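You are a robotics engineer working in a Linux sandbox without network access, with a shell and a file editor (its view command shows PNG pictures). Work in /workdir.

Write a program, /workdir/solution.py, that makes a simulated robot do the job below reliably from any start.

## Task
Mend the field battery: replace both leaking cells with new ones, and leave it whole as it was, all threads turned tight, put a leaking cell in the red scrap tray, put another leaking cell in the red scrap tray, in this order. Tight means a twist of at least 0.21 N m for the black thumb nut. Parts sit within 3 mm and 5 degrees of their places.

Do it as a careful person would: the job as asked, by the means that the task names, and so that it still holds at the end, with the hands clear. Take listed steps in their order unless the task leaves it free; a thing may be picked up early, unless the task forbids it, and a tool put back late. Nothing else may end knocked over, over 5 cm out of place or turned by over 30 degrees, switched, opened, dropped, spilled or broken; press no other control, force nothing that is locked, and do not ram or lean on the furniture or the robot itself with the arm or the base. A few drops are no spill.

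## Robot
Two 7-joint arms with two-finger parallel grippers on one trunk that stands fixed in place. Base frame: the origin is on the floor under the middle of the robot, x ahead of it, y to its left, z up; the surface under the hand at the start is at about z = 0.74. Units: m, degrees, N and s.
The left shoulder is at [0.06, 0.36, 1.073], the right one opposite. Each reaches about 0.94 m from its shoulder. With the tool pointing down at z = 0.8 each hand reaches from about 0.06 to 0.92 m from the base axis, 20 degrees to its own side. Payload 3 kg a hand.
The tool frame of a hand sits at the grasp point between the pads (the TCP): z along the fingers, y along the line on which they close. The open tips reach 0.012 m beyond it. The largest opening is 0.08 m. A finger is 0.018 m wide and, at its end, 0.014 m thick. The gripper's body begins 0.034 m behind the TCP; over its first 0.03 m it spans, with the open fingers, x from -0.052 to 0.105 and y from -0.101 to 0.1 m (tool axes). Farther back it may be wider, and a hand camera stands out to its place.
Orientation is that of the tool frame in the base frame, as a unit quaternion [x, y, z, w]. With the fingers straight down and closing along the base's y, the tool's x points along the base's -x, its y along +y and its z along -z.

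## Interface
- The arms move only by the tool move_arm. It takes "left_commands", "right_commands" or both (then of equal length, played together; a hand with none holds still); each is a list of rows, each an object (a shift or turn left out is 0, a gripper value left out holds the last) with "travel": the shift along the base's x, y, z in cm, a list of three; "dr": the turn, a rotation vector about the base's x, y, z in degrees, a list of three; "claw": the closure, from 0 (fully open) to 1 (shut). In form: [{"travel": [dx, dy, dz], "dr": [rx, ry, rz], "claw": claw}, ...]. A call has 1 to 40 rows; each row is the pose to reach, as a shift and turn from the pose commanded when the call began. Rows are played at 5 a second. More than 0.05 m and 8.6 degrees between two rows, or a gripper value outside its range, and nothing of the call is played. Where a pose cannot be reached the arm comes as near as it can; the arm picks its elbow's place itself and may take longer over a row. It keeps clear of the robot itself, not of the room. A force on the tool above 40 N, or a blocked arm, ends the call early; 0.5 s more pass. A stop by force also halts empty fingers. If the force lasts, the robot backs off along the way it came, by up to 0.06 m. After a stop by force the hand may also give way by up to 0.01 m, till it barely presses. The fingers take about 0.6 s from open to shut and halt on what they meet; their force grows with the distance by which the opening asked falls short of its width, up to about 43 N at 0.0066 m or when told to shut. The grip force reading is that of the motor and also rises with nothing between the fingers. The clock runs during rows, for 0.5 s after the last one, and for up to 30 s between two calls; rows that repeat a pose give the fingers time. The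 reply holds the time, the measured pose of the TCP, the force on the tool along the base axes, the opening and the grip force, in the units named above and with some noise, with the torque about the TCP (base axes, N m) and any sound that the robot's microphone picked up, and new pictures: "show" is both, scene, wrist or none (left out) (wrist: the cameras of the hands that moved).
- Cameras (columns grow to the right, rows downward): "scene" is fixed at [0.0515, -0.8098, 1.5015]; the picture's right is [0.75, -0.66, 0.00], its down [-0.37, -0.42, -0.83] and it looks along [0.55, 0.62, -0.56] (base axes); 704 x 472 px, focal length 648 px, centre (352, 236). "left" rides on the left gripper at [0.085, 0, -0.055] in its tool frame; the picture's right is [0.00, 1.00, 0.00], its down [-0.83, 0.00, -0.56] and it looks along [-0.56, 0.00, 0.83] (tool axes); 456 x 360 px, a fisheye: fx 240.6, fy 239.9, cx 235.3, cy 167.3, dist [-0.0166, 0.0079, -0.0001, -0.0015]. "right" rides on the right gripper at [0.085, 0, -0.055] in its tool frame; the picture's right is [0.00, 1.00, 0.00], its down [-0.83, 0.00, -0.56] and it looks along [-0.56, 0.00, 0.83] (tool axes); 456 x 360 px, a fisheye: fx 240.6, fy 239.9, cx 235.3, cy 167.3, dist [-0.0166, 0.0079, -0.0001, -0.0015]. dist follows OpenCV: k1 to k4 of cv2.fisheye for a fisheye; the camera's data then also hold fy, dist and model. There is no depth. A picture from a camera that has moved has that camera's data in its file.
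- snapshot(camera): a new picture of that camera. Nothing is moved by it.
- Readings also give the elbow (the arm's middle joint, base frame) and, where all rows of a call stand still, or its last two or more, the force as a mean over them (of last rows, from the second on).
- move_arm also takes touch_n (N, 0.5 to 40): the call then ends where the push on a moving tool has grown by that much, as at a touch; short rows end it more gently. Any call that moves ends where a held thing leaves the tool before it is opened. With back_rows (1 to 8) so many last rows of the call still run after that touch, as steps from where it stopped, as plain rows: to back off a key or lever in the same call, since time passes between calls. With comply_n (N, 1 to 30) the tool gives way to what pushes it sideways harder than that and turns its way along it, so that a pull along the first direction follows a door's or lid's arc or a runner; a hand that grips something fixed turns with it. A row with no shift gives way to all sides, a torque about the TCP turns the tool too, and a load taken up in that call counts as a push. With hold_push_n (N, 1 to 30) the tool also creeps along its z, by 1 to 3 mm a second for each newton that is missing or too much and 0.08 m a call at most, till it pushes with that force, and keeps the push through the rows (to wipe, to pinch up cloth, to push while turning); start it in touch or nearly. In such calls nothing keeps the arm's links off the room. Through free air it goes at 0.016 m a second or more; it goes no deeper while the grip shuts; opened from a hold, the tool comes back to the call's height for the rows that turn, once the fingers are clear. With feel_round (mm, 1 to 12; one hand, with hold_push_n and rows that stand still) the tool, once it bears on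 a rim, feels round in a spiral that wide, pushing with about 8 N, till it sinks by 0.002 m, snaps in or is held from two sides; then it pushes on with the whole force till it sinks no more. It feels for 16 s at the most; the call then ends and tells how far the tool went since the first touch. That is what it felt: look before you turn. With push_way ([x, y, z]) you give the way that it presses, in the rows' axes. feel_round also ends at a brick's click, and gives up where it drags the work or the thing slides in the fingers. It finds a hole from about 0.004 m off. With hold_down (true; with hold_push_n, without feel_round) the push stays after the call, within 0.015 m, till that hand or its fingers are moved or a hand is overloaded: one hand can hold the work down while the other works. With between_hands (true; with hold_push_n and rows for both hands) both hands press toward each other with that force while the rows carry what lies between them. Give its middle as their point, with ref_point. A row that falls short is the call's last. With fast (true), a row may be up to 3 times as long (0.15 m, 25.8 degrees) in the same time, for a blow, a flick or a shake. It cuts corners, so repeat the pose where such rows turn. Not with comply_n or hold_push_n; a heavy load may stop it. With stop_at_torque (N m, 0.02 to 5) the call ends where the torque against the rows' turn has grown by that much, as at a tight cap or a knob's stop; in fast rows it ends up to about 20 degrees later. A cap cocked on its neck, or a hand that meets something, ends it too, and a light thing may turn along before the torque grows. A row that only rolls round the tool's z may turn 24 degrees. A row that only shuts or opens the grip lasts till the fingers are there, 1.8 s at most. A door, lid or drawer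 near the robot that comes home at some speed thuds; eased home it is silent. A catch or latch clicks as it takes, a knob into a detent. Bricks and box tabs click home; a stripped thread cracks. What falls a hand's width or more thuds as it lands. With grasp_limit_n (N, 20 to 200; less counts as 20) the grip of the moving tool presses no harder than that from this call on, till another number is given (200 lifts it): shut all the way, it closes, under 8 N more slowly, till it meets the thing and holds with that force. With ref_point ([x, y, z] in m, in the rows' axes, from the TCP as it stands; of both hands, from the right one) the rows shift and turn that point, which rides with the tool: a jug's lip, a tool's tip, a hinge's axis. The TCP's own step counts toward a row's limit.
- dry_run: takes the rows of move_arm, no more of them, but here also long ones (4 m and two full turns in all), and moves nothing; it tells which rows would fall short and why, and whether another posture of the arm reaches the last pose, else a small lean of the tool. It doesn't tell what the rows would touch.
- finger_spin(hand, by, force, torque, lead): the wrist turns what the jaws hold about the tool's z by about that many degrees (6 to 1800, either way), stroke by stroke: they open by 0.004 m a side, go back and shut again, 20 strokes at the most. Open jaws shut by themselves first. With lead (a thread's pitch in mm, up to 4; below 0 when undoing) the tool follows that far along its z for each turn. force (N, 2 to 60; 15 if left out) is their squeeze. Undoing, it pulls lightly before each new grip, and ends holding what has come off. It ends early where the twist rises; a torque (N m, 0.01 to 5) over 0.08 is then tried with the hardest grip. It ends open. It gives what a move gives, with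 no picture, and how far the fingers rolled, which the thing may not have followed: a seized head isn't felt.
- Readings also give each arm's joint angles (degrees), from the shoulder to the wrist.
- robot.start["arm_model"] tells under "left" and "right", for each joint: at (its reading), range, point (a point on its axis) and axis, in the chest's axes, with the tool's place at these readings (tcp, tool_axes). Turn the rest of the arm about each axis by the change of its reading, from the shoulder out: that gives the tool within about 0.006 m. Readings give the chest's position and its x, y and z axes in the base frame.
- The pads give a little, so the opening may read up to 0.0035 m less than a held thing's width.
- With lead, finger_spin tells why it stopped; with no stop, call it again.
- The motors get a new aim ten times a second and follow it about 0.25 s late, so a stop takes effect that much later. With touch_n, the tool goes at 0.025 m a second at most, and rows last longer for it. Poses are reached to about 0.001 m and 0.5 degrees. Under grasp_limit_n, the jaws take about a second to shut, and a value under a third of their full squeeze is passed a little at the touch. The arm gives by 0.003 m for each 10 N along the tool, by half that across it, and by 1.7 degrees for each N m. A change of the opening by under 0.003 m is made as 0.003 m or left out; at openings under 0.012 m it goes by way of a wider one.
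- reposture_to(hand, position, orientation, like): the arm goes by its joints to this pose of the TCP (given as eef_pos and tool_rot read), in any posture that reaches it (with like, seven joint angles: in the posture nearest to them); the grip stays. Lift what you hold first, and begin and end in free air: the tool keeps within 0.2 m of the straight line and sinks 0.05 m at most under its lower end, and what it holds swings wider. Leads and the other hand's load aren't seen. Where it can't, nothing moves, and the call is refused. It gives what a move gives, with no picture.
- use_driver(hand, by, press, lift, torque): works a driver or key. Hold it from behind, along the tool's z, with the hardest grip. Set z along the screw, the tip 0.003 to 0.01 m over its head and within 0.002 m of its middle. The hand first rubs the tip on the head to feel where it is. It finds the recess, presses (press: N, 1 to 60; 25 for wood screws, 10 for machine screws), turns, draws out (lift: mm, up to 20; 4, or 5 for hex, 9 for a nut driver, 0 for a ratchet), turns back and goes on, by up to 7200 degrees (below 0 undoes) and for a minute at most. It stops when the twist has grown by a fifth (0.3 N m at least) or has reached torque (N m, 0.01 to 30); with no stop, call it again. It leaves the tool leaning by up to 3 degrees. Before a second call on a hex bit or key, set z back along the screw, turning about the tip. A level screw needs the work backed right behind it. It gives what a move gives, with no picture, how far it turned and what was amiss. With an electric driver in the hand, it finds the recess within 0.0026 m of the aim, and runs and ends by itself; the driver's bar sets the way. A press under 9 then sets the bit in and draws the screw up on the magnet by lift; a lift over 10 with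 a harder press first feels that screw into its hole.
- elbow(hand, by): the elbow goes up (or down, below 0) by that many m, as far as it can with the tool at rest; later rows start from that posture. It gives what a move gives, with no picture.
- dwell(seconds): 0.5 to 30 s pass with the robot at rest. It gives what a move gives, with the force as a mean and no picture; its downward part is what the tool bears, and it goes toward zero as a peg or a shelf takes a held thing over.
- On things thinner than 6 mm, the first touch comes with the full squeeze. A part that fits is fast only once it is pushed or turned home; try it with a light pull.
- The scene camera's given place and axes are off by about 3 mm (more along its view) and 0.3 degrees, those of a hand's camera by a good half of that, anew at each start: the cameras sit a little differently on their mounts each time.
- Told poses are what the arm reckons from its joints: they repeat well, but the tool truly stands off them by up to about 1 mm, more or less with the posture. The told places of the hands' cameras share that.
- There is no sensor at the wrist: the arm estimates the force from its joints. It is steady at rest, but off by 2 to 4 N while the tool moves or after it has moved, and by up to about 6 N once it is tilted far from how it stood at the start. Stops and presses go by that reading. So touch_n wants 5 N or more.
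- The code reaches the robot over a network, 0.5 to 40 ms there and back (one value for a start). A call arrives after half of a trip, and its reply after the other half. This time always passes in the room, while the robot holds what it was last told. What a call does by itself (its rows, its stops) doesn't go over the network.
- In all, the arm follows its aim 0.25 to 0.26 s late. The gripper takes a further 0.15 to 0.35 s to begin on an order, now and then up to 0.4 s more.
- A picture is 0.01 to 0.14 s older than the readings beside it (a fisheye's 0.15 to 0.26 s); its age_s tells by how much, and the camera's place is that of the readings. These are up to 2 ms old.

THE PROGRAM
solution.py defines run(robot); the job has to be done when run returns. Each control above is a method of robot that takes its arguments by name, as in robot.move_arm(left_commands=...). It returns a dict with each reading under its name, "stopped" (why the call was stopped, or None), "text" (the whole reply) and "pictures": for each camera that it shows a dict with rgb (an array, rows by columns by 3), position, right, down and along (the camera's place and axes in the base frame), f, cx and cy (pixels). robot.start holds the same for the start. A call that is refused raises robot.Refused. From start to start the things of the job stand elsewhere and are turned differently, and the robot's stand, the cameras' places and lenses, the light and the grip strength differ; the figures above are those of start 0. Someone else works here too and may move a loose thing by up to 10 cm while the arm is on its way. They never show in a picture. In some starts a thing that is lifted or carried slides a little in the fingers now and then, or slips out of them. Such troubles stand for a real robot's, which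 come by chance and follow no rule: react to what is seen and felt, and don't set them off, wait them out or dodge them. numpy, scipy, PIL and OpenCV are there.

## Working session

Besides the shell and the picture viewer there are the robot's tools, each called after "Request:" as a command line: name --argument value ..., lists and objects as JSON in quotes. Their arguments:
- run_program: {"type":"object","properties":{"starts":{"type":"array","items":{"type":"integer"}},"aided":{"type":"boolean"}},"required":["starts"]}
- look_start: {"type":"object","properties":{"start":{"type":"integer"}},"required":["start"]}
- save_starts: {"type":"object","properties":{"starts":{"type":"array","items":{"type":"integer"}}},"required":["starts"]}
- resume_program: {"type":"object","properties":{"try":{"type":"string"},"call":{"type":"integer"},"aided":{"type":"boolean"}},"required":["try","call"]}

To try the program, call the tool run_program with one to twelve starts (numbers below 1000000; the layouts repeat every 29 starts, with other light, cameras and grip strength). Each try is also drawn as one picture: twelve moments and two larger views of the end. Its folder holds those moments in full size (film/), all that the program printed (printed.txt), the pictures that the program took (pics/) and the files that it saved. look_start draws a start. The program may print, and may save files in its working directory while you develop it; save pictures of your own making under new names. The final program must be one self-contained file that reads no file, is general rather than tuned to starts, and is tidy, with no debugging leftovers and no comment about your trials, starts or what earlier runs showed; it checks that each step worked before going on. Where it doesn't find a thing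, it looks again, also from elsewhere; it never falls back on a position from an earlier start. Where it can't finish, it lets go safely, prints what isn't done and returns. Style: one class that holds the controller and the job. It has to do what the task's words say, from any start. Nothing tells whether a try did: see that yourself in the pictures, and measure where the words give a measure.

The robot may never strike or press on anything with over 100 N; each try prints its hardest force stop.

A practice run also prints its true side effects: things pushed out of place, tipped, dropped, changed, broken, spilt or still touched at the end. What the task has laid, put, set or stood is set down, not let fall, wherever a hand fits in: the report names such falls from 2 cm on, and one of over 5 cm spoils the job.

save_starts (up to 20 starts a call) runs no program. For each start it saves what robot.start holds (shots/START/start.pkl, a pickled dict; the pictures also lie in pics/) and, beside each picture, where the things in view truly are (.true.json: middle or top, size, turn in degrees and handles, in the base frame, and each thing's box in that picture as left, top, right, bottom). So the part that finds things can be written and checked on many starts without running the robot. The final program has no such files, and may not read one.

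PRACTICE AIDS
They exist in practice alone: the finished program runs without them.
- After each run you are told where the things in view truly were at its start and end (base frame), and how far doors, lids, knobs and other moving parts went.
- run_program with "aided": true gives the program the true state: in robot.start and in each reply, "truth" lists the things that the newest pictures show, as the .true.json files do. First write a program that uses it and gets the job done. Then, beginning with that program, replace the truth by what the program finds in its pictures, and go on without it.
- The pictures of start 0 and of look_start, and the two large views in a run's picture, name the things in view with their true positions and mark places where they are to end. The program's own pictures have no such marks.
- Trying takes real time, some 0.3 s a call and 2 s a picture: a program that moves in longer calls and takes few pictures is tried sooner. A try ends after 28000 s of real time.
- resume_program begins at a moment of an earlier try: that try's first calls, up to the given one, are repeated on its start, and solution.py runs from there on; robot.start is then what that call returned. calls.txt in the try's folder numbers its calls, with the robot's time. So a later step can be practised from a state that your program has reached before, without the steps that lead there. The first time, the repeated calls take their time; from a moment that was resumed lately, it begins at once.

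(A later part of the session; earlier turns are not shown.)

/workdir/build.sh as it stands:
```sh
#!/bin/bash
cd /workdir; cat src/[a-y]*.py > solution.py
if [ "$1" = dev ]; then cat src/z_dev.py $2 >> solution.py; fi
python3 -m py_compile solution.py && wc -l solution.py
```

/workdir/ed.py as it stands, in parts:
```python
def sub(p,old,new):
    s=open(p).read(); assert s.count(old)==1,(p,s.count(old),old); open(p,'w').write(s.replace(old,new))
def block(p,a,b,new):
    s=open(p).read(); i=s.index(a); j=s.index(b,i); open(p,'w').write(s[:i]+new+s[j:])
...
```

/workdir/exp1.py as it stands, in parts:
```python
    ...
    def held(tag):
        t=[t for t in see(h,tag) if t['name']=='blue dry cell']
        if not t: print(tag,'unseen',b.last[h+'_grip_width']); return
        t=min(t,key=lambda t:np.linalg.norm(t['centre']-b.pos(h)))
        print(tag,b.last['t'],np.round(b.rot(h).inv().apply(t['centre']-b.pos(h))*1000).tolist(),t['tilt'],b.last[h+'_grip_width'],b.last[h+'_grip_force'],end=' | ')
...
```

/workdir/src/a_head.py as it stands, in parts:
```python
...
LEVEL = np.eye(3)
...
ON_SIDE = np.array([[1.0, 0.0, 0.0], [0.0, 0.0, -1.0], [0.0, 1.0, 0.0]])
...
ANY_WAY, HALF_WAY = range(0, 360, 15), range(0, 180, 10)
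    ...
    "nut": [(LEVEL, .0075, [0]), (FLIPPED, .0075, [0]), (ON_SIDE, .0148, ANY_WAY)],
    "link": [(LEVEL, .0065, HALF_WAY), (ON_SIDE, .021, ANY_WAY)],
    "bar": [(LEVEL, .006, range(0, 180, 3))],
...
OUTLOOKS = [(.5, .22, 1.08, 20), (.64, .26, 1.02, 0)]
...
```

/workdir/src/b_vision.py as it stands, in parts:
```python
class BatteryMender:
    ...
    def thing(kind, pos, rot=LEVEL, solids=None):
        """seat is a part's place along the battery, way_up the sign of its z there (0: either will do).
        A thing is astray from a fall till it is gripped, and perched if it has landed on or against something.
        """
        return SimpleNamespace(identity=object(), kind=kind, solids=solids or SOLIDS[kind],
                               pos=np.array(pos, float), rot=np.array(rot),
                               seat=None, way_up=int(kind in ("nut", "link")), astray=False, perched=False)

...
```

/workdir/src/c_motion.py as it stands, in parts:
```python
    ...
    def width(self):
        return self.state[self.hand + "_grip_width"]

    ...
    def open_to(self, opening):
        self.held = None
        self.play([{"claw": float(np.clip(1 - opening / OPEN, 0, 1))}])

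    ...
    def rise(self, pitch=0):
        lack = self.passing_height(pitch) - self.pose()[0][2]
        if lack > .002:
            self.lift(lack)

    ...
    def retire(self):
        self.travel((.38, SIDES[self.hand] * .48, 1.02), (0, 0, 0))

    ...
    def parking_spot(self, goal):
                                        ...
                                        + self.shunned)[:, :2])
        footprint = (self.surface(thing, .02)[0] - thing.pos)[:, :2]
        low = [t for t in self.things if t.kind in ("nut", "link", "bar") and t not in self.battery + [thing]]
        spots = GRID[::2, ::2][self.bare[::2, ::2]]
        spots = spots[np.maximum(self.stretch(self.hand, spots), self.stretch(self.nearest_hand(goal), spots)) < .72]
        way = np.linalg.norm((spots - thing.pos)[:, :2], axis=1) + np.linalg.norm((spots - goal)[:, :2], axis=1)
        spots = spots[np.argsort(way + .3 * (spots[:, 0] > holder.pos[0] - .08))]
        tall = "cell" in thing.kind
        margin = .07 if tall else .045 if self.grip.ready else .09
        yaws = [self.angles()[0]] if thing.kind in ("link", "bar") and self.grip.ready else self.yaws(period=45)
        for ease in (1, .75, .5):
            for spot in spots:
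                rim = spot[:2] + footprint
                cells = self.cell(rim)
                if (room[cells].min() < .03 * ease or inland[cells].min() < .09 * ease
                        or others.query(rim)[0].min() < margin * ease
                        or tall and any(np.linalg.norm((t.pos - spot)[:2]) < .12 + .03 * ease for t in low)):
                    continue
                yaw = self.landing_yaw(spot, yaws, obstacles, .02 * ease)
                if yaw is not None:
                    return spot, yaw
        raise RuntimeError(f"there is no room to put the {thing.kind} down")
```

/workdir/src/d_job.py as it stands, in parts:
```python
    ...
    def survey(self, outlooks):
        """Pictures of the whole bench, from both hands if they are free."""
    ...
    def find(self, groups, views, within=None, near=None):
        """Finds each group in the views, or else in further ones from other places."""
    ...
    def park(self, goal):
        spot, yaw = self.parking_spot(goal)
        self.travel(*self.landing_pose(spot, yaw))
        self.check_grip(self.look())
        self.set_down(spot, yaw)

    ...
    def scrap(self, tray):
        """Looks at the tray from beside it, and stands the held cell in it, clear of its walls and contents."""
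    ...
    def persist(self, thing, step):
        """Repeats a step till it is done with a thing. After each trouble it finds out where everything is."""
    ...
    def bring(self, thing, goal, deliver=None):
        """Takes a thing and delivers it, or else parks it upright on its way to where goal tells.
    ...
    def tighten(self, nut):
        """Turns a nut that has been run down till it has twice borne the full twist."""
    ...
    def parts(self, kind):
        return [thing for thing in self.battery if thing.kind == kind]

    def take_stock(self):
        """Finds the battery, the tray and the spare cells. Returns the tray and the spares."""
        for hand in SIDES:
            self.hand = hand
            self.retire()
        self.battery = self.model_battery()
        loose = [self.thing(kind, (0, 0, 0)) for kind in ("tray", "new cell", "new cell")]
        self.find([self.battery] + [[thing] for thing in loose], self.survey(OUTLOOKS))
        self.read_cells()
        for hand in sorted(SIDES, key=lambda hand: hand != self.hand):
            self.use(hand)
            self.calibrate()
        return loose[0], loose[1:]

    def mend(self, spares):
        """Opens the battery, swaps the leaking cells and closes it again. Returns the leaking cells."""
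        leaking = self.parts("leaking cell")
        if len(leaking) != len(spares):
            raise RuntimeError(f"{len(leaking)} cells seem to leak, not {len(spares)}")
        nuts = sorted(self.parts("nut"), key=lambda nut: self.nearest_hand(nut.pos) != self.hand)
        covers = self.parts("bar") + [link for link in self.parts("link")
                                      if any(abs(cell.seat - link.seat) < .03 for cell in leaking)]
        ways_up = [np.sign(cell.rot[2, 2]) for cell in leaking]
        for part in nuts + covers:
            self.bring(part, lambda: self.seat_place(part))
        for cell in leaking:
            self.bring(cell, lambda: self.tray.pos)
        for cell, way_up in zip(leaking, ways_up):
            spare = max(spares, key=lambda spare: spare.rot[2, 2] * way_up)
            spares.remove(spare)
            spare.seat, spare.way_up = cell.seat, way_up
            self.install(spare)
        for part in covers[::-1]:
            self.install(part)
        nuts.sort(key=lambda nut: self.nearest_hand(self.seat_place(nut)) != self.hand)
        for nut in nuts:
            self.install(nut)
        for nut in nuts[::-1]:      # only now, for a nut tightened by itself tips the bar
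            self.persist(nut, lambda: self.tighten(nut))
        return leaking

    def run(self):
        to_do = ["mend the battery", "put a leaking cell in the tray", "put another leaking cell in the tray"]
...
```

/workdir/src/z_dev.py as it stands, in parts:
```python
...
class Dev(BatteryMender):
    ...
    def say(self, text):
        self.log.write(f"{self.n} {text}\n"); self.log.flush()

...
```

```bash
cd /workdir && cat src/b_vision.py
```

```text
class BatteryMender:
    """Controller and job. It keeps a model of the things on the bench and checks it against each picture."""

    def __init__(self, robot):
        self.robot, self.state = robot, robot.start
        self.mount = {hand: np.zeros(6) for hand in SIDES}    # error of each camera's told place
        self.bench_hue = {}
        self.bare = np.zeros(GRID.shape[:2], bool)
        self.things = []        # all that has been found
        self.battery = []       # the holder, then the parts now seated on it
        self.hand = None        # the hand at work; the other one waits at its side
        self.held = None
        self.grip = None        # how the held thing sits in the fingers
        self.failed_grasps = []     # the tool's angles in the tries since it last held something
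        self.knocked_off = []   # links that have to be put back
        self.idling = {}        # per stud: the hand that ran its nut down, and the torque it read then
        self.shunned = []       # spots where setting a thing down went wrong

    # ------------------------------------------------------------------ geometry

    @staticmethod
    def yawed(degrees):
        return Rotation.from_euler("z", degrees, degrees=True).as_matrix()

    @staticmethod
    def thing(kind, pos, rot=LEVEL, solids=None):
        """seat is a part's place along the battery, way_up the sign of its z there (0: either will do).
        A thing is astray from a fall till it is gripped, and perched if it has landed on or against something.
        """
        return SimpleNamespace(identity=object(), kind=kind, solids=solids or SOLIDS[kind],
                               pos=np.array(pos, float), rot=np.array(rot),
                               seat=None, way_up=int(kind in ("nut", "link")), astray=False, perched=False)

    @staticmethod
    def round_from_above(thing):
        return thing.solids[0][2] == thing.solids[0][4] and abs(thing.rot[2, 2]) > .98

    @staticmethod
    def outline(solid, step):
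        """Points round a solid's cross-section, and their outward normals."""
        x, y, a, b, r = solid[:5]
        points, normals = [], []
        count = max(3, round(r * np.pi / 2 / step))
        for k, (sx, sy) in enumerate(((1, 1), (-1, 1), (-1, -1), (1, -1))):
            corner = np.array([x + sx * (a - r), y + sy * (b - r)])
            angle = (k + (np.arange(count) + .5) / count) * np.pi / 2
            out = np.c_[np.cos(angle), np.sin(angle)]
            points += list(corner + r * out)
            normals += list(out)
            side = np.array([-np.sin(k * np.pi / 2), np.cos(k * np.pi / 2)])
            length = 2 * ((b if k % 2 else a) - r)
            for along in np.arange(step / 2, length, step):
                points.append(corner + r * side + along * np.array([-side[1], side[0]]))
                normals.append(side)
        return np.array(points), np.array(normals)

    def edges(self, thing, eye, step):
        """Points on the lines that a thing shows to an eye, and the lines' directions."""
        seen_from = (eye - thing.pos) @ thing.rot
        points, ways = [], []

        def ring(solid, z):
            xy, out = self.outline(solid, step)
            points.extend(np.c_[xy, np.full(len(xy), z)])
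            ways.extend(np.c_[-out[:, 1], out[:, 0], np.zeros(len(xy))])

        for solid in thing.solids:
            ring(solid, solid[5])
            ring(solid, solid[6])
            xy, out = self.outline(solid, min(step, solid[4] / 8) if solid[2] == solid[4] else step)
            facing = ((seen_from[:2] - xy) * out).sum(1) > 0
            for i in np.flatnonzero(facing != np.roll(facing, 1)):
                for z in np.arange(solid[5] + step / 2, solid[6], step):
                    points.append(np.r_[(xy[i] + xy[i - 1]) / 2, z])
                    ways.append(UP)
        for x, z, r, side in MARKS.get(thing.kind, ()):
            if (seen_from[2] - z) * side > 0:
                ring((x, 0, r, r, r), z)
        return np.array(points) @ thing.rot.T + thing.pos, np.array(ways) @ thing.rot.T

    def surface(self, thing, step):
        """Points all over a thing, their outward normals and the colour classes due there."""
        points, normals = [], []
        for solid in thing.solids:
            x, y, a, b, r, bottom, top = solid
            xy, out = self.outline(solid, step)
            levels = int(np.ceil((top - bottom) / step))
            for z in bottom + (np.arange(levels) + .5) / levels * (top - bottom):
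                points.append(np.c_[xy, np.full(len(xy), z)])
                normals.append(np.c_[out, np.zeros(len(xy))])
            face = np.mgrid[-a + step / 4:a:step, -b + step / 4:b:step].reshape(2, -1).T
            face -= face.mean(0)
            face = face[np.linalg.norm(np.maximum(np.abs(face) - (a - r, b - r), 0), axis=1) <= r] + (x, y)
            for z, side in ((bottom, -1), (top, 1)):
                points.append(np.c_[face, np.full(len(face), z)])
                normals.append(np.tile(side * UP, (len(face), 1)))
        points, normals = np.concatenate(points), np.concatenate(normals)
        paint = np.full(len(points), PAINT[thing.kind])
        if thing.kind == "new cell":
            paint[points[:, 2] > BAND] = WARM
            paint[normals[:, 2] != 0] = GREY | DARK | WARM
        elif thing.kind in ("leaking cell", "nut", "bar"):
            paint[normals[:, 2] != 0] |= GREY | DARK | WARM
        return points @ thing.rot.T + thing.pos, normals @ thing.rot.T, paint

    @staticmethod
    def hidden(points, eye, things, inset):
        """Which points have a solid of these things between them and the eye."""
        angle = np.arange(16) * np.pi / 8
        planes = np.r_[np.c_[np.cos(angle), np.sin(angle), np.zeros(16)], [UP, -UP]]
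        covered, rays = np.zeros(len(points), bool), points - eye
        lengths = np.linalg.norm(rays, axis=1)
        for thing in things:
            size = max(np.linalg.norm([abs(x) + a, abs(y) + b, max(-bottom, top)])
                       for x, y, a, b, _, bottom, top in thing.solids) + 2 * abs(inset)
            offset = thing.pos - eye
            nearest = np.clip(rays @ offset / lengths, 0, None)
            near = np.flatnonzero(offset @ offset - nearest ** 2 < size ** 2)
            start = (points[near] - thing.pos) @ thing.rot @ planes.T
            rate = -offset @ thing.rot @ planes.T - start
            rate[np.abs(rate) < 1e-9] = 1e-9
            for x, y, a, b, r, bottom, top in thing.solids:
                reach = planes[:16, :2] @ (x, y) + np.abs(planes[:16, :2]) @ (a - r, b - r) + r * .98
                crossing = (np.r_[reach, top, -bottom] - inset - start) / rate
                enters = np.where(rate < 0, crossing, 0).max(1)
                leaves = np.where(rate > 0, crossing, 1).min(1)
                covered[near] |= enters < leaves
        return covered

    def gripper(self, tcp, tool, opening):
        """The fingers and the body as its own camera sees them."""
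        half = opening / 2
        solids = [(-.01, 0, .05, .11, 0, -.06, -.036)]
        for side in (-1, 1):
            solids += [(0, side * (half + .0085), .0105, .0095, 0, -.014, .013),
                       (0, side * (half + .018), .0115, .013, 0, -.022, -.002),
                       (0, side * (half + .028), .0125, .016, 0, -.04, -.014)]
        return self.thing("gripper", tcp, tool, solids)

    # ------------------------------------------------------------------ pictures

    def make_view(self, picture, hand, tcp, tool, opening):
        light = np.log(cv2.GaussianBlur(picture["rgb"].astype(np.float32), (0, 0), .7) + 12)
        view = SimpleNamespace(hand=hand, told=picture, tool=tool, light=light,
                               gripper=self.gripper(tcp, tool, opening))
        self.aim(view)
        view.colours = self.classify(view)
        return view

    def classify(self, view):
        """Each pixel's colour classes, judged against the bench's colour in the same picture."""
        if view.hand in self.bench_hue:
            seen = view.light[:2 * len(view.light) // 3:5, ::5].reshape(-1, 3)
            hue = self.bench_hue[view.hand]
        else:
            spots = GRID[(np.abs(GRID[..., :2] - (.55, 0)) < (.2, .55)).all(-1)]
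            seen = self.sample(view.light, self.project(view, spots[self.in_sight(view, spots, [])]))
            hue = np.median(seen[:, (0, 2)] - seen[:, 1:2], 0)
        hues = seen[:, (0, 2)] - seen[:, 1:2]
        for _ in range(3):
            apart = np.linalg.norm(hues - hue, axis=1)
            alike = apart <= max(.07, np.percentile(apart, 2))
            hue = hues[alike].mean(0)
        self.bench_hue.setdefault(view.hand, hue)
        bench = np.median(seen[alike, 1]) + np.array([hue[0], 0, hue[1]])
        light = cv2.GaussianBlur(view.light, (0, 0), .8) - bench
        red, blue = light[..., 0] - light[..., 1], light[..., 2] - light[..., 1]
        bare = np.hypot(red, blue) < .085
        grey = ~bare & (np.hypot(red - .16, blue + .16) < .14)
        yellow = (red > .15) & (blue < -.5) & (-blue > 2.2 * red - .1)
        crimson = (red > .6) & (-blue < .45 * red + .05)
        warm = (red > .25) & (blue < -.2) & ~yellow & ~crimson
        dark = (light.mean(-1) < -.3) & grey | (light.mean(-1) < -.9) & (np.hypot(red, blue) < .3)
        return (BARE * bare + BLUE * ((blue > .11) & (red < .12)) + GREY * grey + DARK * dark
                + WARM * warm + YELLOW * yellow + RED * crimson).astype(np.uint8)

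    def colours_at(self, view, points):
        rows, columns = view.colours.shape
        pixels = np.rint(self.project(view, points)).astype(int)
        return view.colours[pixels[..., 1].clip(0, rows - 1), pixels[..., 0].clip(0, columns - 1)]

    def aim(self, view):
        """Sets a view's camera pose: the told one, corrected by the measured mount error."""
        shift, turn = self.mount[view.hand][:3], self.mount[view.hand][3:]
        axes = np.array([view.told[name] for name in ("right", "down", "along")])
        view.eye = view.told["position"] + view.tool @ shift
        view.axes = Rotation.from_rotvec(view.tool @ turn).apply(axes)

    @staticmethod
    def project(view, points):
        lens = view.told
        x, y, z = np.moveaxis((points - view.eye) @ view.axes.T, -1, 0)
        radius = np.hypot(x, y) + 1e-12
        angle = np.arctan2(radius, z)
        bent = np.polyval(np.r_[lens["dist"][::-1], 1], np.minimum(angle, 1.3) ** 2) * angle / radius
        return np.stack([lens["cx"] - .5 + lens["f"] * bent * x, lens["cy"] - .5 + lens["fy"] * bent * y], -1)

    def in_sight(self, view, points, things, inset=0.0004):
        pixels = self.project(view, points)
        rows, columns = view.light.shape[:2]
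        inside = (pixels > 4).all(1) & (pixels < (columns - 5, rows - 5)).all(1)
        inside &= np.hypot(*(pixels - (view.told["cx"], view.told["cy"])).T) < 1.03 * view.told["f"]
        inside[inside] = ~self.hidden(points[inside], view.eye, [view.gripper] + things, inset)
        return inside

    @staticmethod
    def sample(image, pixels):
        flat = pixels.reshape(-1, pixels.shape[-2], 2).astype(np.float32)
        values = cv2.remap(image, flat[..., 0], flat[..., 1], cv2.INTER_LINEAR,
                           borderMode=cv2.BORDER_REPLICATE)
        return values.reshape(pixels.shape[:-1] + image.shape[2:])

    # ------------------------------------------------------------------ fitting shapes to edges

    def traces(self, view, group, others):
        """The group's visible edge points in a view, with their pixels and normals in the picture."""
        step = max(.0015, np.linalg.norm(group[0].pos - view.eye) / 60)
        points, ways = map(np.concatenate, zip(*(self.edges(t, view.eye, step) for t in group)))
        keep = self.in_sight(view, points, group + others)
        points, ways = points[keep], ways[keep]
        pixels = self.project(view, points)
        way = self.project(view, points + 1e-4 * ways) - pixels
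        normals = way[:, ::-1] * (1, -1) / (np.linalg.norm(way, axis=1, keepdims=True) + 1e-12)
        return points, pixels, normals

    def contrast(self, view, pixels, normals, offsets):
        """How sharply the colour changes across each edge point, at offsets along its normal."""
        along = normals[:, ::-1] * (1, -1)
        spots = pixels[:, None] + offsets[None, :, None] * normals[:, None]
        change = sum(self.sample(view.light, spots + (k * along + normals * .8)[:, None])
                     - self.sample(view.light, spots + (k * along - normals * .8)[:, None])
                     for k in (-1.5, 0, 1.5)) / 3
        grey = change.mean(-1, keepdims=True)
        return np.sqrt(grey[..., 0] ** 2 + 2 * ((change - grey) ** 2).sum(-1))

    def nearest_edges(self, view, pixels, normals, reach):
        """For each edge point, the offset to the picture's edge that suits it best, and its weight."""
        offsets = np.arange(-reach - 1, reach + 1.01, .5)
        sharp = self.contrast(view, pixels, normals, offsets)
        peak = (sharp[:, 1:-1] >= sharp[:, :-2]) & (sharp[:, 1:-1] > sharp[:, 2:])
        merit = peak * np.sqrt(sharp[:, 1:-1]) * np.exp(-.5 * (offsets[1:-1] / (.7 * reach)) ** 2)
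        best, index = merit.argmax(1) + 1, np.arange(len(pixels))
        before, at, after = (sharp[index, best + k] for k in (-1, 0, 1))
        offset = offsets[best] + .25 * np.clip((before - after) / (before - 2 * at + after - 1e-9), -1, 1)
        return offset, np.clip((at - .03) / .12, 0, 1) * (merit.max(1) > 0)

    def refine(self, views, group, others, slack, axes=LEVEL, mount=False,
               reaches=(7, 5, 4, 3, 2.5, 2, 2)):
        """Moves a rigid group of things onto the edges in the views.

        slack is how far it may be off: along the given axes (m) and about them (degrees).
        With mount, the camera's own place on the hand is fitted too.
        Returns the share of its visible edges that the pictures bear out.
        """
        spread = np.r_[slack[:3], np.radians(slack[3:]),
                       np.array([.002, .002, .002, .004, .004, .004]) * mount]
        total = np.zeros(12)
        for reach in reaches:
            rows, gaps, weights = [], [], []
            for view in views:
                points, pixels, normals = self.traces(view, group, others)
                if len(points) < 8:
                    continue
                gap, weight = self.nearest_edges(view, pixels, normals, reach)
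                slope = np.stack([((self.project(view, points + 1e-5 * e) - pixels) * normals).sum(1) / 1e-5
                                  for e in np.eye(3)], 1)
                rows.append(np.c_[slope @ axes, np.cross(points - group[0].pos, slope) @ axes,
                                  -slope @ view.tool, -np.cross(points - view.eye, slope) @ view.tool])
                gaps.append(gap)
                weights.append(weight)
            if not rows:
                return 0.0
            rows, gaps, weights = np.concatenate(rows) * spread, np.concatenate(gaps), np.concatenate(weights)
            move = np.zeros(12)
            for scale in (reach, reach / 2, reach / 3):
                trust = weights / (1 + ((gaps - rows @ move) / scale) ** 2) ** 2 / 4
                move = np.linalg.solve(rows.T * trust @ rows + np.eye(12), rows.T * trust @ gaps - total)
            total += move
            move *= spread
            turn = Rotation.from_rotvec(axes @ move[3:6]).as_matrix()
            self.put(group, group[0].pos + axes @ move[:3], turn @ group[0].rot)
            if mount:
                self.mount[views[0].hand] += move[6:]
                for view in views:
                    self.aim(view)
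        return float(np.mean((np.abs(gaps) < 1.3) * np.minimum(1, 2 * weights)))

    @staticmethod
    def put(group, pos, rot):
        """Gives the first thing of a group this pose; the others go along with it."""
        pivot, turn = group[0].pos, rot @ np.linalg.inv(group[0].rot)
        for thing in group:
            thing.pos, thing.rot = pos + turn @ (thing.pos - pivot), turn @ thing.rot

    # ------------------------------------------------------------------ finding things by colour

    def likeness(self, views, group, others, shifts=np.zeros((1, 3))):
        """For each shift of a group, the share of its visible surface that has the right colour."""
        size = max(solid[2] for solid in group[0].solids)
        points, normals, paint = map(np.concatenate, zip(*(
            self.surface(thing, np.clip(size / 5, .005, .012)) for thing in group)))
        hits, total = np.zeros(len(shifts)), 0.0
        for view in views:
            rays = view.eye - points
            area = (rays * normals).sum(1) / np.linalg.norm(rays, axis=1)
            index = np.flatnonzero(area > .2)
            index = index[::1 + len(index) // 250]
            index = index[self.in_sight(view, points[index], group + others)]
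            colours = self.colours_at(view, points[index] + shifts[:, None])
            hits += (colours & paint[index] > 0) @ area[index]
            total += area[index].sum()
        return hits / max(total, 8)

    def blobs(self, views, colour, height, others, within):
        """Middles of the patches of a colour at a height over the bench, the largest first."""
        points = GRID[within] + height * UP
        painted, bare = np.zeros((2,) + within.shape, bool)
        for view in views:
            beyond = self.behind(view, points)
            colours = self.colours_at(view, points)
            painted[within] |= self.in_sight(view, beyond, others, inset=-.003) & (colours & colour > 0)
            bare[within] |= self.in_sight(view, points, []) & (colours & BARE > 0)
        patches = painted & ~bare
        labels, count = ndimage.label(ndimage.binary_dilation(patches, iterations=1 + 2 * (colour == YELLOW)))
        found = [GRID[(labels == k + 1) & patches] for k in range(count)]
        return [patch.mean(0) for patch in sorted(found, key=len, reverse=True) if len(patch) > 2]

    def resting_guesses(self, views, group, others, within):
        """Likely poses of a group that rests on the bench, the best first."""
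        lead = group[0]
        colour, height = (YELLOW, .07) if lead.kind == "holder" else (PAINT[lead.kind], RESTS[lead.kind][0][1])
        span = .06 if lead.kind in ("holder", "bar") else .025
        shifts = np.mgrid[-6:7, -6:7, 0:1].reshape(3, -1).T * span / 6
        guesses = []
        for middle in self.blobs(views, colour, height, others, within)[:6]:
            near = self.nearest_views(views, middle)
            for rest, rise, headings in RESTS[lead.kind]:
                tried = []
                for heading in headings:
                    self.put(group, middle + rise * UP, self.yawed(heading) @ rest)
                    shares = self.likeness(near, group, others, shifts)
                    best = shifts[shares > shares.max() - .02].mean(0)
                    tried.append((shares.max(), lead.pos + best, lead.rot))
                guesses.append(max(tried, key=lambda guess: guess[0]))
        return [guess[1:] for guess in sorted(guesses, key=lambda guess: -guess[0])[:7]]

    def evidence(self, view, points, others):
        """For points in space, what a view holds for and against each colour class being there.

        Gives whether it says anything, the classes it shows, and those of them that no other thing explains.
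        """
        colours, told = self.colours_at(view, points), self.in_sight(view, points, [])
        new, index = colours.copy(), np.flatnonzero(told & (colours != BARE))
        beyond = self.behind(view, points[index])
        known = ndimage.binary_erosion(self.bare, iterations=2)[self.cell(beyond)]
        for other in others:
            covers = self.hidden(beyond, view.eye, [other], -.001)
            new[index[covers]] &= ~np.uint8(PAINT[other.kind])
            told[index[covers]] &= ~self.hidden(points[index[covers]], view.eye, [other], .001)
            known |= covers
        told[index] &= known
        return told, colours, new

    def perched_guesses(self, views, thing, others, middle):
        """Likely poses of a thing that may lie anyhow near a place, found by a random search on its colours."""
        size, step = thing.solids[0][2], .005
        corner = np.array([*(middle[:2] - size - .1), BENCH])
        shape = (np.array([2 * size + .2, 2 * size + .2, .14]) // step).astype(int)
        voxels = corner + step * np.indices(shape).reshape(3, -1).T
        evidence = [self.evidence(view, voxels, others) for view in views]
        points, normals, paint = self.surface(self.thing(thing.kind, (0, 0, 0)), np.sqrt(size) / 20)

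        def worth(index, due):
            return [told[index] * (1.6 * (colours[index] & due > 0) + .4 * (new[index] & due > 0) - 1)
                    for told, colours, new in evidence]

        def merits(pos, rot):
            cells = np.rint((pos[:, None] + points @ rot.transpose(0, 2, 1) - corner) / step).astype(int)
            outside = ((cells < 0) | (cells >= shape)).any(-1)
            gain, total = 0, 0
            for view, values in zip(views, worth(np.ravel_multi_index(cells.T, shape, mode="clip").T, paint)):
                rays = (view.eye - pos) / np.linalg.norm(view.eye - pos, axis=1, keepdims=True)
                area = np.maximum(np.einsum("pi,pij->pj", rays, rot) @ normals.T, 0)
                gain, total = gain + (area * np.where(outside, -1, values)).sum(1), total + area.sum(1)
            return gain / total

        def jolts(count, spread):
            return chance.normal(size=(count, 3)) * spread * chance.random((count, 1))

        chance, leverage = np.random.default_rng(0), np.array([1, *[min(1, .03 / size)] * 2])
        votes = ndimage.gaussian_filter(sum(worth(slice(None), PAINT[thing.kind])).reshape(shape), 1.2)
        odds = np.maximum(votes, .01).ravel() ** 4
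        pos = voxels[chance.choice(len(voxels), 5000, p=odds / odds.sum())]
        rot = thing.rot @ Rotation.from_rotvec(jolts(5000, 3 * leverage)).as_matrix()
        climbers = []
        for start in np.argsort(-merits(pos, rot))[:16]:
            best = merits(pos[[start]], rot[[start]])[0], pos[start], rot[start]
            for spread in np.geomspace(.8, .06, 12):
                at = best[1] + jolts(70, spread * np.array([size / 2 + .008, .015, .015])) @ best[2].T
                turned = best[2] @ Rotation.from_rotvec(jolts(70, spread * leverage)).as_matrix()
                best = max(best, *zip(merits(at, turned), at, turned), key=lambda guess: guess[0])
            climbers.append(best)
        return [guess[1:] for guess in sorted(climbers, key=lambda guess: -guess[0])[:8] if guess[0] > .25]

    @staticmethod
    def behind(view, points):
        """Where the lines of sight through these points meet the bench."""
        return view.eye + (points - view.eye) * (BENCH - view.eye[2]) / (points[:, 2:] - view.eye[2])

    @staticmethod
    def nearest_views(views, pos):
        return sorted(views, key=lambda view: np.linalg.norm(view.eye - pos))[:5]

    def search(self, views, group, within, to_beat=LEAST_PROOF, near=None):
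        """Looks for a group on the bench and, if need be, perched near a place.

        Moves it to where it is and tells whether it was found.
        """
        lead = group[0]
        others = [thing for thing in self.things if thing not in group]
        checked = [(to_beat, lead.pos, lead.rot, lead.perched)]

        def check(guesses, perched):
            lead.perched = perched
            for pos, rot in guesses:
                self.put(group, pos, rot)
                proof = self.proof(self.nearest_views(views, pos), group, self.slack(lead, .006, 8))
                sunk = self.surface(lead, .01)[0][:, 2].min() < BENCH - .003
                if not sunk if perched else within[self.cell(lead.pos)]:
                    checked.append((proof - PERCHED_DOUBT * perched, lead.pos, lead.rot, perched))
            return max(checked, key=lambda guess: guess[0])

        best = check(self.resting_guesses(views, group, others, within), False)
        if near is not None and best[0] < GOOD_PROOF:
            best = check(self.perched_guesses(self.nearest_views(views, near), lead, others, near), True)
        proof, pos, rot, lead.perched = best
        self.put(group, pos, rot)
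        return proof > to_beat

    @staticmethod
    def cell(points):
        """The index of points in the bench's map."""
        return tuple(np.rint((points[..., :2] - GRID[0, 0, :2]) / GRID_STEP).astype(int)
                     .clip(0, np.array(GRID.shape[:2]) - 1).T)

    def proof(self, views, group, slack, axes=LEVEL):
        """Fits a group to the views and tells how well both its edges and its colours agree."""
        others = [thing for thing in self.things if thing not in group]
        lead = group[0]
        if self.may_be_socketed(lead):
            socket = [(0, 0, .03, .03, .03, 0, .031)]
            others.append(self.thing("socket", (*lead.pos[:2], BENCH), solids=socket))
        return self.refine(views, group, others, slack, axes) * self.likeness(views, group, others)[0]

    def may_be_socketed(self, thing):
        """A standing spare may be in the wooden block, which raises it and hides its foot."""
        return (thing.kind == "new cell" and abs(thing.rot[2, 2]) > .9 and not thing.perched
                and thing is not self.held and thing not in self.battery)

    def slack(self, thing, shift, turn):
        """How far a thing that rests on something may be off."""
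        if thing.perched:
            return np.repeat([shift, turn], 3)
        return np.array([shift, shift, .004 * self.may_be_socketed(thing), 0, 0,
                         turn * (not self.round_from_above(thing))])

    def map_bench(self, views):
        """Marks where the views show bare bench."""
        points = GRID.reshape(-1, 3)
        for view in views:
            bare = self.in_sight(view, points, []) & (self.colours_at(view, points) & BARE > 0)
            self.bare |= ndimage.binary_opening(bare.reshape(self.bare.shape), iterations=2)
```

```bash
cd /workdir && cat src/z_dev.py; cat x_drop.py; cat x_exp.py; ls runs | tail -20
```

```text
# ---- development logging (not part of the final program) ----
import pickle, copy, traceback, time


class Dev(BatteryMender):
    NAMES = {"new cell": "blue dry cell", "leaking cell": "leaking cell", "nut": "black thumb nut", "link": "yellow cell link",
             "bar": "clamp bar", "tray": "red scrap tray", "holder": "clamp bar"}

    def __init__(self, robot):
        super().__init__(robot)
        self.log = open("log.txt", "w"); self.n = 0; self.truth = None; self.shots = []; self.quiet = 0
        dev = self

        class Spy:
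            Refused = robot.Refused
            start = robot.start

            def __getattr__(s, name):
                def call(**kw):
                    r = getattr(robot, name)(**kw)
                    dev.n += 1
                    if name == "snapshot":
                        dev.truth = r.get("truth")
                    elif name == "dry_run":
                        if "short" in r["text"]: dev.say("  dry " + r["text"][:150])
                    else:
                        extra = [x for x in r["text"].split("\n") if not x.startswith(("t:", "left_", "right_", "chest", "left joints", "right joints", "stops so far"))]
                        h = dev.hand
                        opt = {k: v for k, v in kw.items() if not k.endswith("commands") and k != "hand"}
                        rows = kw.get(h + "_commands", [{}])
                        ang = np.round(Rotation.from_matrix(Rotation.from_quat(r[h + "_tool_rot"]).as_matrix() @ TOOL_DOWN).as_euler("ZYX", degrees=True), 1).tolist()
                        dev.say(f"  {name[:4]} {h[0]} t{r['t']} {len(rows)}r {np.round(rows[-1].get('travel', []), 2).tolist()} {rows[-1].get('claw', '')} {opt or ''} -> {r[h + '_eef_pos']} {ang} F{r[h + '_wrist_force']} T{r[h + '_ft_torque'][2]} w{r[h + '_grip_width']} j7 {r[h + '_joint angles'][6]} {extra or ''}")
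                    return r
                return call
        self.robot = Spy()

    def say(self, text):
        self.log.write(f"{self.n} {text}\n"); self.log.flush()

    def err(self, t):
        T = [x for x in self.truth or [] if x["name"] == self.NAMES[t.kind] and "centre" in x]
        if not T or t.kind == "holder": return ""
        c = t.pos + t.rot[:, 2] * (.0115 if t.kind == "link" else 0)
        x = min(T, key=lambda x: np.linalg.norm(x["centre"] - c))
        return f"err {np.round((c - x['centre']) * 1000, 1).tolist()} tilt {x['tilt']}"

    def look(self):
        v = super().look()
        self.shots.append(dict(n=self.n, hand=self.hand, pose=self.pose(), width=self.width(), things=copy.deepcopy(self.things), truth=self.truth,
                               battery=[self.things.index(t) for t in self.battery if t in self.things], held=self.things.index(self.held) if self.held in self.things else None,
                               mount=copy.deepcopy(self.mount), hue=dict(self.bench_hue), position=v.told["position"], t=self.state["t"]))
        self.say(f"  look #{len(self.shots) - 1}")
        return v

    def proof(self, views, group, slack, axes=LEVEL):
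        was = group[0].pos
        p = super().proof(views, group, slack, axes)
        if not self.quiet:
            t = group[0]
            self.say(f"  fit {t.kind} {p:.2f} at {np.round(t.pos, 4).tolist()} h{self.heading(t.rot[:, 0]):.1f} up {t.rot[2, 2]:.1f} moved {np.round((t.pos - was) * 1000, 1).tolist()} {self.err(t)}")
        return p

    def search(self, views, group, *a, **k):
        self.quiet += 1; t0 = time.process_time()
        ok = super().search(views, group, *a, **k)
        t = group[0]; was = t.pos, t.rot
        p = self.proof(self.nearest_views(views, t.pos), group, np.zeros(6)); self.put(group, *was)
        self.quiet -= 1
        self.say(f"search {t.kind} {ok} {p:.2f} {'PERCHED ' * t.perched}{np.round(t.pos, 4).tolist()} up {t.rot[2, 2]:.2f} {self.err(t)} {time.process_time() - t0:.1f}s")
        return ok

    def fit_in_seat(self, thing, views):
        r = super().fit_in_seat(thing, views)
        self.say(f"seated {thing.kind} {r} {self.err(thing)}")
        return r

    def check_grip(self, view):
        self.quiet += 1
        p = super().check_grip(view)
        self.quiet -= 1
        self.say(f"  grip {self.held.kind} {p:.2f} {np.round(self.grip.pos * 1000, 1).tolist()} pitch {self.grip.pitch:.1f} tilt {self.grip.tilt:.1f} {self.err(self.held)}")
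        return p

    def choose_grasp(self, thing):
        t0 = time.process_time(); g = super().choose_grasp(thing)
        self.say(f"  grasp {np.round((g.tcp - thing.pos) * 1000).tolist()} {np.round(g.angles).tolist()} w{g.width} o{g.opening:.3f} gap {g.gap:.3f} easy {g.easy} merit {g.merit:.3f} {time.process_time() - t0:.1f}s")
        return g

    def run(self):
        try:
            super().run()
        except Exception:
            self.say(traceback.format_exc()); raise
        finally:
            pickle.dump([{**s, "things": [vars(t) for t in s["things"]]} for s in self.shots], open("shots.pkl", "wb"))
            np.save("bare.npy", self.bare)
            print("t", self.state["t"], "cpu", round(time.process_time()))


def _traced(name):
    def method(self, *a, **k):
        self.say(f"{name} {' '.join(getattr(x, 'kind', '') for x in a)} {self.held.kind if self.held else ''} [{self.hand}] t{self.state['t']}")
        try:
            return getattr(BatteryMender, name)(self, *a, **k)
        except RuntimeError as e:
            self.say(f"!! {name}: {e}"); raise
    return method


for _name in ("take", "park", "seat", "scrap", "tighten", "unscrew", "recover", "calibrate", "run_down", "read_cells", "drag"):
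    if hasattr(BatteryMender, _name): setattr(Dev, _name, _traced(_name))


def run(robot):
    Dev(robot).run()


class Dropper(Dev):
    """Practice only: lets go at random while carrying, to exercise the recovery."""
    MEAN = {"nut": 25, "bar": 10, "link": 8, "new cell": 14, "leaking cell": 40}
    KINDS = ("nut", "bar", "link", "new cell", "leaking cell")

    def __init__(self, robot):
        super().__init__(robot)
        self.rng = np.random.default_rng(); self.count = {}

    def play(self, rows, **options):
        t = self.held
        if t and t.kind in self.KINDS and "travel" in rows[0] and len(rows) > 1 and options.get("touch_n") != 6 and self.count.get(id(t), 0) < 3:
            k = int(self.rng.exponential(self.MEAN[t.kind] * (1 if np.linalg.norm((self.pose()[0] - self.battery[0].pos)[:2] * (1, .5)) < .11 else 2.5)) / .25)
            if k < len(rows):
                self.count[id(t)] = self.count.get(id(t), 0) + 1
                rows = [dict(r) for r in rows[:k + 3]]
                rows[k]["claw"] = float(max(0, 1 - (self.grip.width + .005) / OPEN))
                self.state = self.ask("move_arm", **{self.hand + "_commands": rows})
                self.say(f"DROP {t.kind} at {np.round(self.pose()[0] - self.battery[0].pos, 3).tolist()} from battery")
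                return super().play([{"claw": 1.0}])
        return super().play(rows, **options)


def run(robot):
    Dropper(robot).run()


class Exp(Res):
    def exp(self):
        cell = [t for t in self.all("new cell", True) if t.seat is not None][0]
        cell.pos, cell.rot = np.array([.584, .027, .889]), FLIPPED
        self.recover(cell)
        print(len(self.knocked_off))
        self.install(cell)
024_start15
024_start16
024_start17
024_start18
025_start19
025_start20
025_start21
025_start22
025_start23
025_start24
026_start23
027_start23
028_start19
029_start19
030_start19
031_start19
032_start19
033_start24
034_start24
035_start21
```

```bash
cd /workdir && cat ed.py && python3 - <<'EOF'
from ed import *
sub(H, '"link": [(LEVEL, .0065, HALF_WAY), (ON_SIDE, .021, ANY_WAY)],',
 '''"link": [(LEVEL, .0065, HALF_WAY), (ON_SIDE, .021, ANY_WAY),
             (ON_PEG_AND_END, .0285, ANY_WAY), (ON_PEG_AND_SIDE, .0215, ANY_WAY)],''') if False else None
sub(M, '''        margin = .07 if tall else .045 if self.grip.ready else .09
''', '''        margin = .07 if tall else .045 if self.grip.ready else .09
        free = .03 if tall or self.grip.ready else .07
''')
sub(M, "if (room[cells].min() < .03 * ease or", "if (room[cells].min() < free * ease or")
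EOF
cat lg.sh; cat sm.py | head -40; sed -n 1,60p runs/035_start21/log.txt | cut -c1-220 | grep -v "^[0-9]*   move" | head -60
```

```text
def sub(p,old,new):
    s=open(p).read(); assert s.count(old)==1,(p,s.count(old),old); open(p,'w').write(s.replace(old,new))
def block(p,a,b,new):
    s=open(p).read(); i=s.index(a); j=s.index(b,i); open(p,'w').write(s[:i]+new+s[j:])
V='src/b_vision.py'; J='src/d_job.py'; H='src/a_head.py'; M='src/c_motion.py'; Z='src/z_dev.py'
#!/bin/bash
# lg.sh run from to [m]  (m: with moves)
if [ "$4" = m ]; then awk -v a=$2 -v b=$3 '$1>=a && $1<=b' runs/$1/log.txt | sed 's/move //; s/  */ /g; s/, /,/g' | cut -c1-170
else awk -v a=$2 -v b=$3 '$1>=a && $1<=b' runs/$1/log.txt | grep -v "^[0-9]*   \(move\|dry\)" | sed 's/  */ /g; s/, /,/g' | cut -c1-150; fi
# python3 sm.py 020 : one line per run with troubles and seat attempts
import sys,glob,re
for d in sorted(glob.glob(f'runs/{sys.argv[1]}_start*'),key=lambda d:int(d.split('start')[1])):
    try: L=open(d+'/log.txt').read().split('\n')
    except FileNotFoundError: continue
    out=[]; cur=None; att=[]
    for l in L:
        w=l.split()
        if len(w)>1 and not l.split(' ',1)[1].startswith('  '):
            cur=None
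            if w[1]=='seat': cur=[w[2][0]+w[-2][1].upper(),0]; att.append(cur)
            if w[1]=='!!' and w[2]!='recover:' and (not out or not out[-1].startswith(w[0]+' !!')): out.append(' '.join(w)[:90])
            if w[1]=='search' and out: out.append('     '+' '.join(w)[:120])
            if w[1].startswith('Trace'): out.append('CRASH')
        elif cur and "'touch_n': 6" in l: cur[1]+=1
        if 'passed its limit' in l: out.append(w[0]+' FORCE STOP')
    print(d[5:],' '.join(f'{a}{b}' for a,b in att))
    for o in out[:int(sys.argv[2]) if len(sys.argv)>2 else 8]: print('    ',o)
0 recover new cell  [right] t626.9
6   look #0
9   look #1
12   look #2
15   look #3
18   look #4
20   look #5
24   look #6
26   look #7
26   fit holder 0.54 at [0.5847, 0.0501, 0.74] h90.2 up 1.0 moved [-1.5, -0.9, 0.0] 
26   fit leaking cell 0.89 at [0.4626, 0.4816, 0.7705] h-0.1 up -1.0 moved [-0.5, 0.5, 0.0] err [-2.4, 0.6, 0.5] tilt 180
26   fit leaking cell 0.86 at [0.3512, 0.4308, 0.7705] h0.2 up 1.0 moved [-0.6, -0.4, 0.0] err [-1.8, -1.2, 0.5] tilt 0
26   fit link 0.70 at [0.7369, 0.1283, 0.7465] h90.2 up 1.0 moved [-0.9, -0.8, 0.0] err [0.9, 0.3, -0.0] tilt 0
26   fit bar 0.70 at [0.4025, 0.0481, 0.746] h89.7 up 1.0 moved [0.9, -0.3, 0.0] err [1.5, -0.9, 0.0] tilt 0
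26   fit nut 0.93 at [0.4792, 0.1265, 0.7475] h-30.0 up 1.0 moved [-0.2, -0.8, 0.0] err [0.2, -0.5, -0.5] tilt 0
26   fit tray 0.56 at [0.4903, 0.3289, 0.76] h100.9 up 1.0 moved [-0.9, 0.9, 0.0] 
26   fit new cell 0.72 at [0.5029, -0.0955, 0.7697] h0.0 up 1.0 moved [1.1, -1.8, 0.4] err [-0.1, -0.5, -0.3] tilt 0
26   fit nut 0.80 at [0.5161, -0.2499, 0.7475] h0.0 up 1.0 moved [1.6, -0.6, 0.0] err [1.1, 0.1, -0.5] tilt 0
26   fit new cell 0.17 at [0.5845, 0.0275, 0.78] h90.2 up -1.0 moved [-0.3, 0.4, 1.7] err [0.5, 46.5, 2.0] tilt 0
26 seated new cell False err [0.0, 46.0, 111.0] tilt 0
26 search new cell True 0.61 [0.6709, -0.0066, 0.7565] up 0.00 err [-0.1, -0.6, -0.5] tilt 90 3.8s
26   fit link 0.01 at [0.5842, -0.0401, 0.8093] h90.3 up 1.0 moved [-0.9, 1.8, 1.8] err [-62.8, 27.9, 61.8] tilt 149
26 seated link False err [-61.9, 26.1, 60.0] tilt 149
26 search link True 0.38 [0.6539, -0.0712, 0.7465] up 1.00 err [6.9, -3.2, -1.0] tilt 149 3.9s
26   fit link 0.78 at [0.5846, 0.1421, 0.8075] h90.4 up 1.0 moved [0.3, 0.0, -0.0] err [-0.6, 0.1, -0.0] tilt 0
26 seated link True err [-0.6, 0.1, -0.0] tilt 0
26 take new cell  [right] t661.1
27   dry right hand would fall short: row 10, 11, 12, 13 (row 10: the arm is stretched; short by 0.023 m and 4.0 degrees; no clear posture reaches the last pos
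28   dry right hand would fall short: row 11, 12, 13 (row 11: the arm is stretched; short by 0.017 m and 2.0 degrees; no clear posture reaches the last pose fr
29   grasp [14.0, 2.0, 2.0] [188.0, -15.0, 0.0] w0.0328 o0.057 gap 0.004 easy False merit 0.020 1.1s
32   look #8
32   fit new cell 0.54 at [0.6708, -0.0063, 0.7565] h-80.9 up 0.0 moved [-0.1, 0.3, 0.0] err [-0.2, -0.3, -0.5] tilt 90
32 search new cell False 0.54 [0.6708, -0.0063, 0.7565] up 0.00 err [-0.2, -0.3, -0.5] tilt 90 0.2s
35   look #9
35   fit new cell 0.49 at [0.6705, -0.0062, 0.7565] h-81.7 up 0.0 moved [-0.3, 0.2, 0.0] err [-0.5, -0.2, -0.5] tilt 90
35 search new cell False 0.36 [0.6705, -0.0062, 0.7565] up 0.00 err [-0.5, -0.2, -0.5] tilt 90 0.3s
38   look #10
38   fit new cell 0.84 at [0.6704, -0.0065, 0.7566] h-81.8 up 0.0 moved [-0.1, 0.3, 0.1] err [-0.6, 0.5, 0.6] tilt 90
```

```bash
cd /workdir && python3 - <<'EOF'
from ed import *
block(J, "    def run(self):", "def run(robot):", '''    def stand_down(self):
        """Sets down whatever is held, opens the fingers and takes the hand clear."""
        for _ in range(3):
            try:
                if self.held:
                    self.rise()
                    self.park(self.held.pos)
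                self.open_to(self.width() + .016)
                self.retire()
                return
            except RuntimeError as trouble:
                print(f"Trouble: {trouble}.")

    def run(self):
        to_do = ["mend the battery", "put a leaking cell in the tray", "put another leaking cell in the tray"]
        try:
            leaking = self.mend(self.take_stock())
            to_do.pop(0)
            for cell in leaking:
                self.bring(cell, lambda: self.tray.pos, lambda: self.scrap(self.tray))
                to_do.pop(0)
        except Exception as trouble:
            print(f"Giving up: {trouble}.")
        self.stand_down()
        print(f"Not done: {'; '.join(to_do)}." if to_do else "The battery is mended, both cells are in the tray.")


''')
sub(J, '''Finds the battery, the tray and the spare cells. Returns the tray and the spares."""''', '''Finds the battery, the tray and the spare cells. Returns the spares."""''')
sub(J, '''        loose = [self.thing(kind, (0, 0, 0)) for kind in ("tray", "new cell", "new cell")]
        self.find([self.battery] + [[thing] for thing in loose], self.survey(OUTLOOKS))
''', '''        self.tray, *spares = (self.thing(kind, (0, 0, 0)) for kind in ("tray", "new cell", "new cell"))
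        self.find([self.battery, [self.tray]] + [[spare] for spare in spares], self.survey(OUTLOOKS))
''')
sub(J, "        return loose[0], loose[1:]\n", "        return spares\n")
sub(J, '''        leaking = self.parts("leaking cell")
        if len(leaking)''', '''        leaking, whole = self.parts("leaking cell"), len(self.battery)
        if len(leaking)''')
sub(J, '''            self.persist(nut, lambda: self.tighten(nut))
        return leaking''', '''            self.persist(nut, lambda: self.tighten(nut))
        if len(self.battery) != whole or self.parts("leaking cell"):
            raise RuntimeError("the battery is not whole")
        return leaking''')
sub(V, '''        self.hand = None        # the hand at work''', '''        self.tray = None
        self.hand = None        # the hand at work''')
sub(Z, '''        except RuntimeError as e:
            self.say(f"!! {name}: {e}"); raise
''', '''        except RuntimeError as e:
            self.say(f"!! {name}: {e}"); raise
        except Exception:
            self.say(traceback.format_exc()); raise
''')
sub(Z, '"read_cells", "drag")', '"read_cells", "drag", "mend", "take_stock")')
EOF
./build.sh dev
```

```text
1573 solution.py
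```

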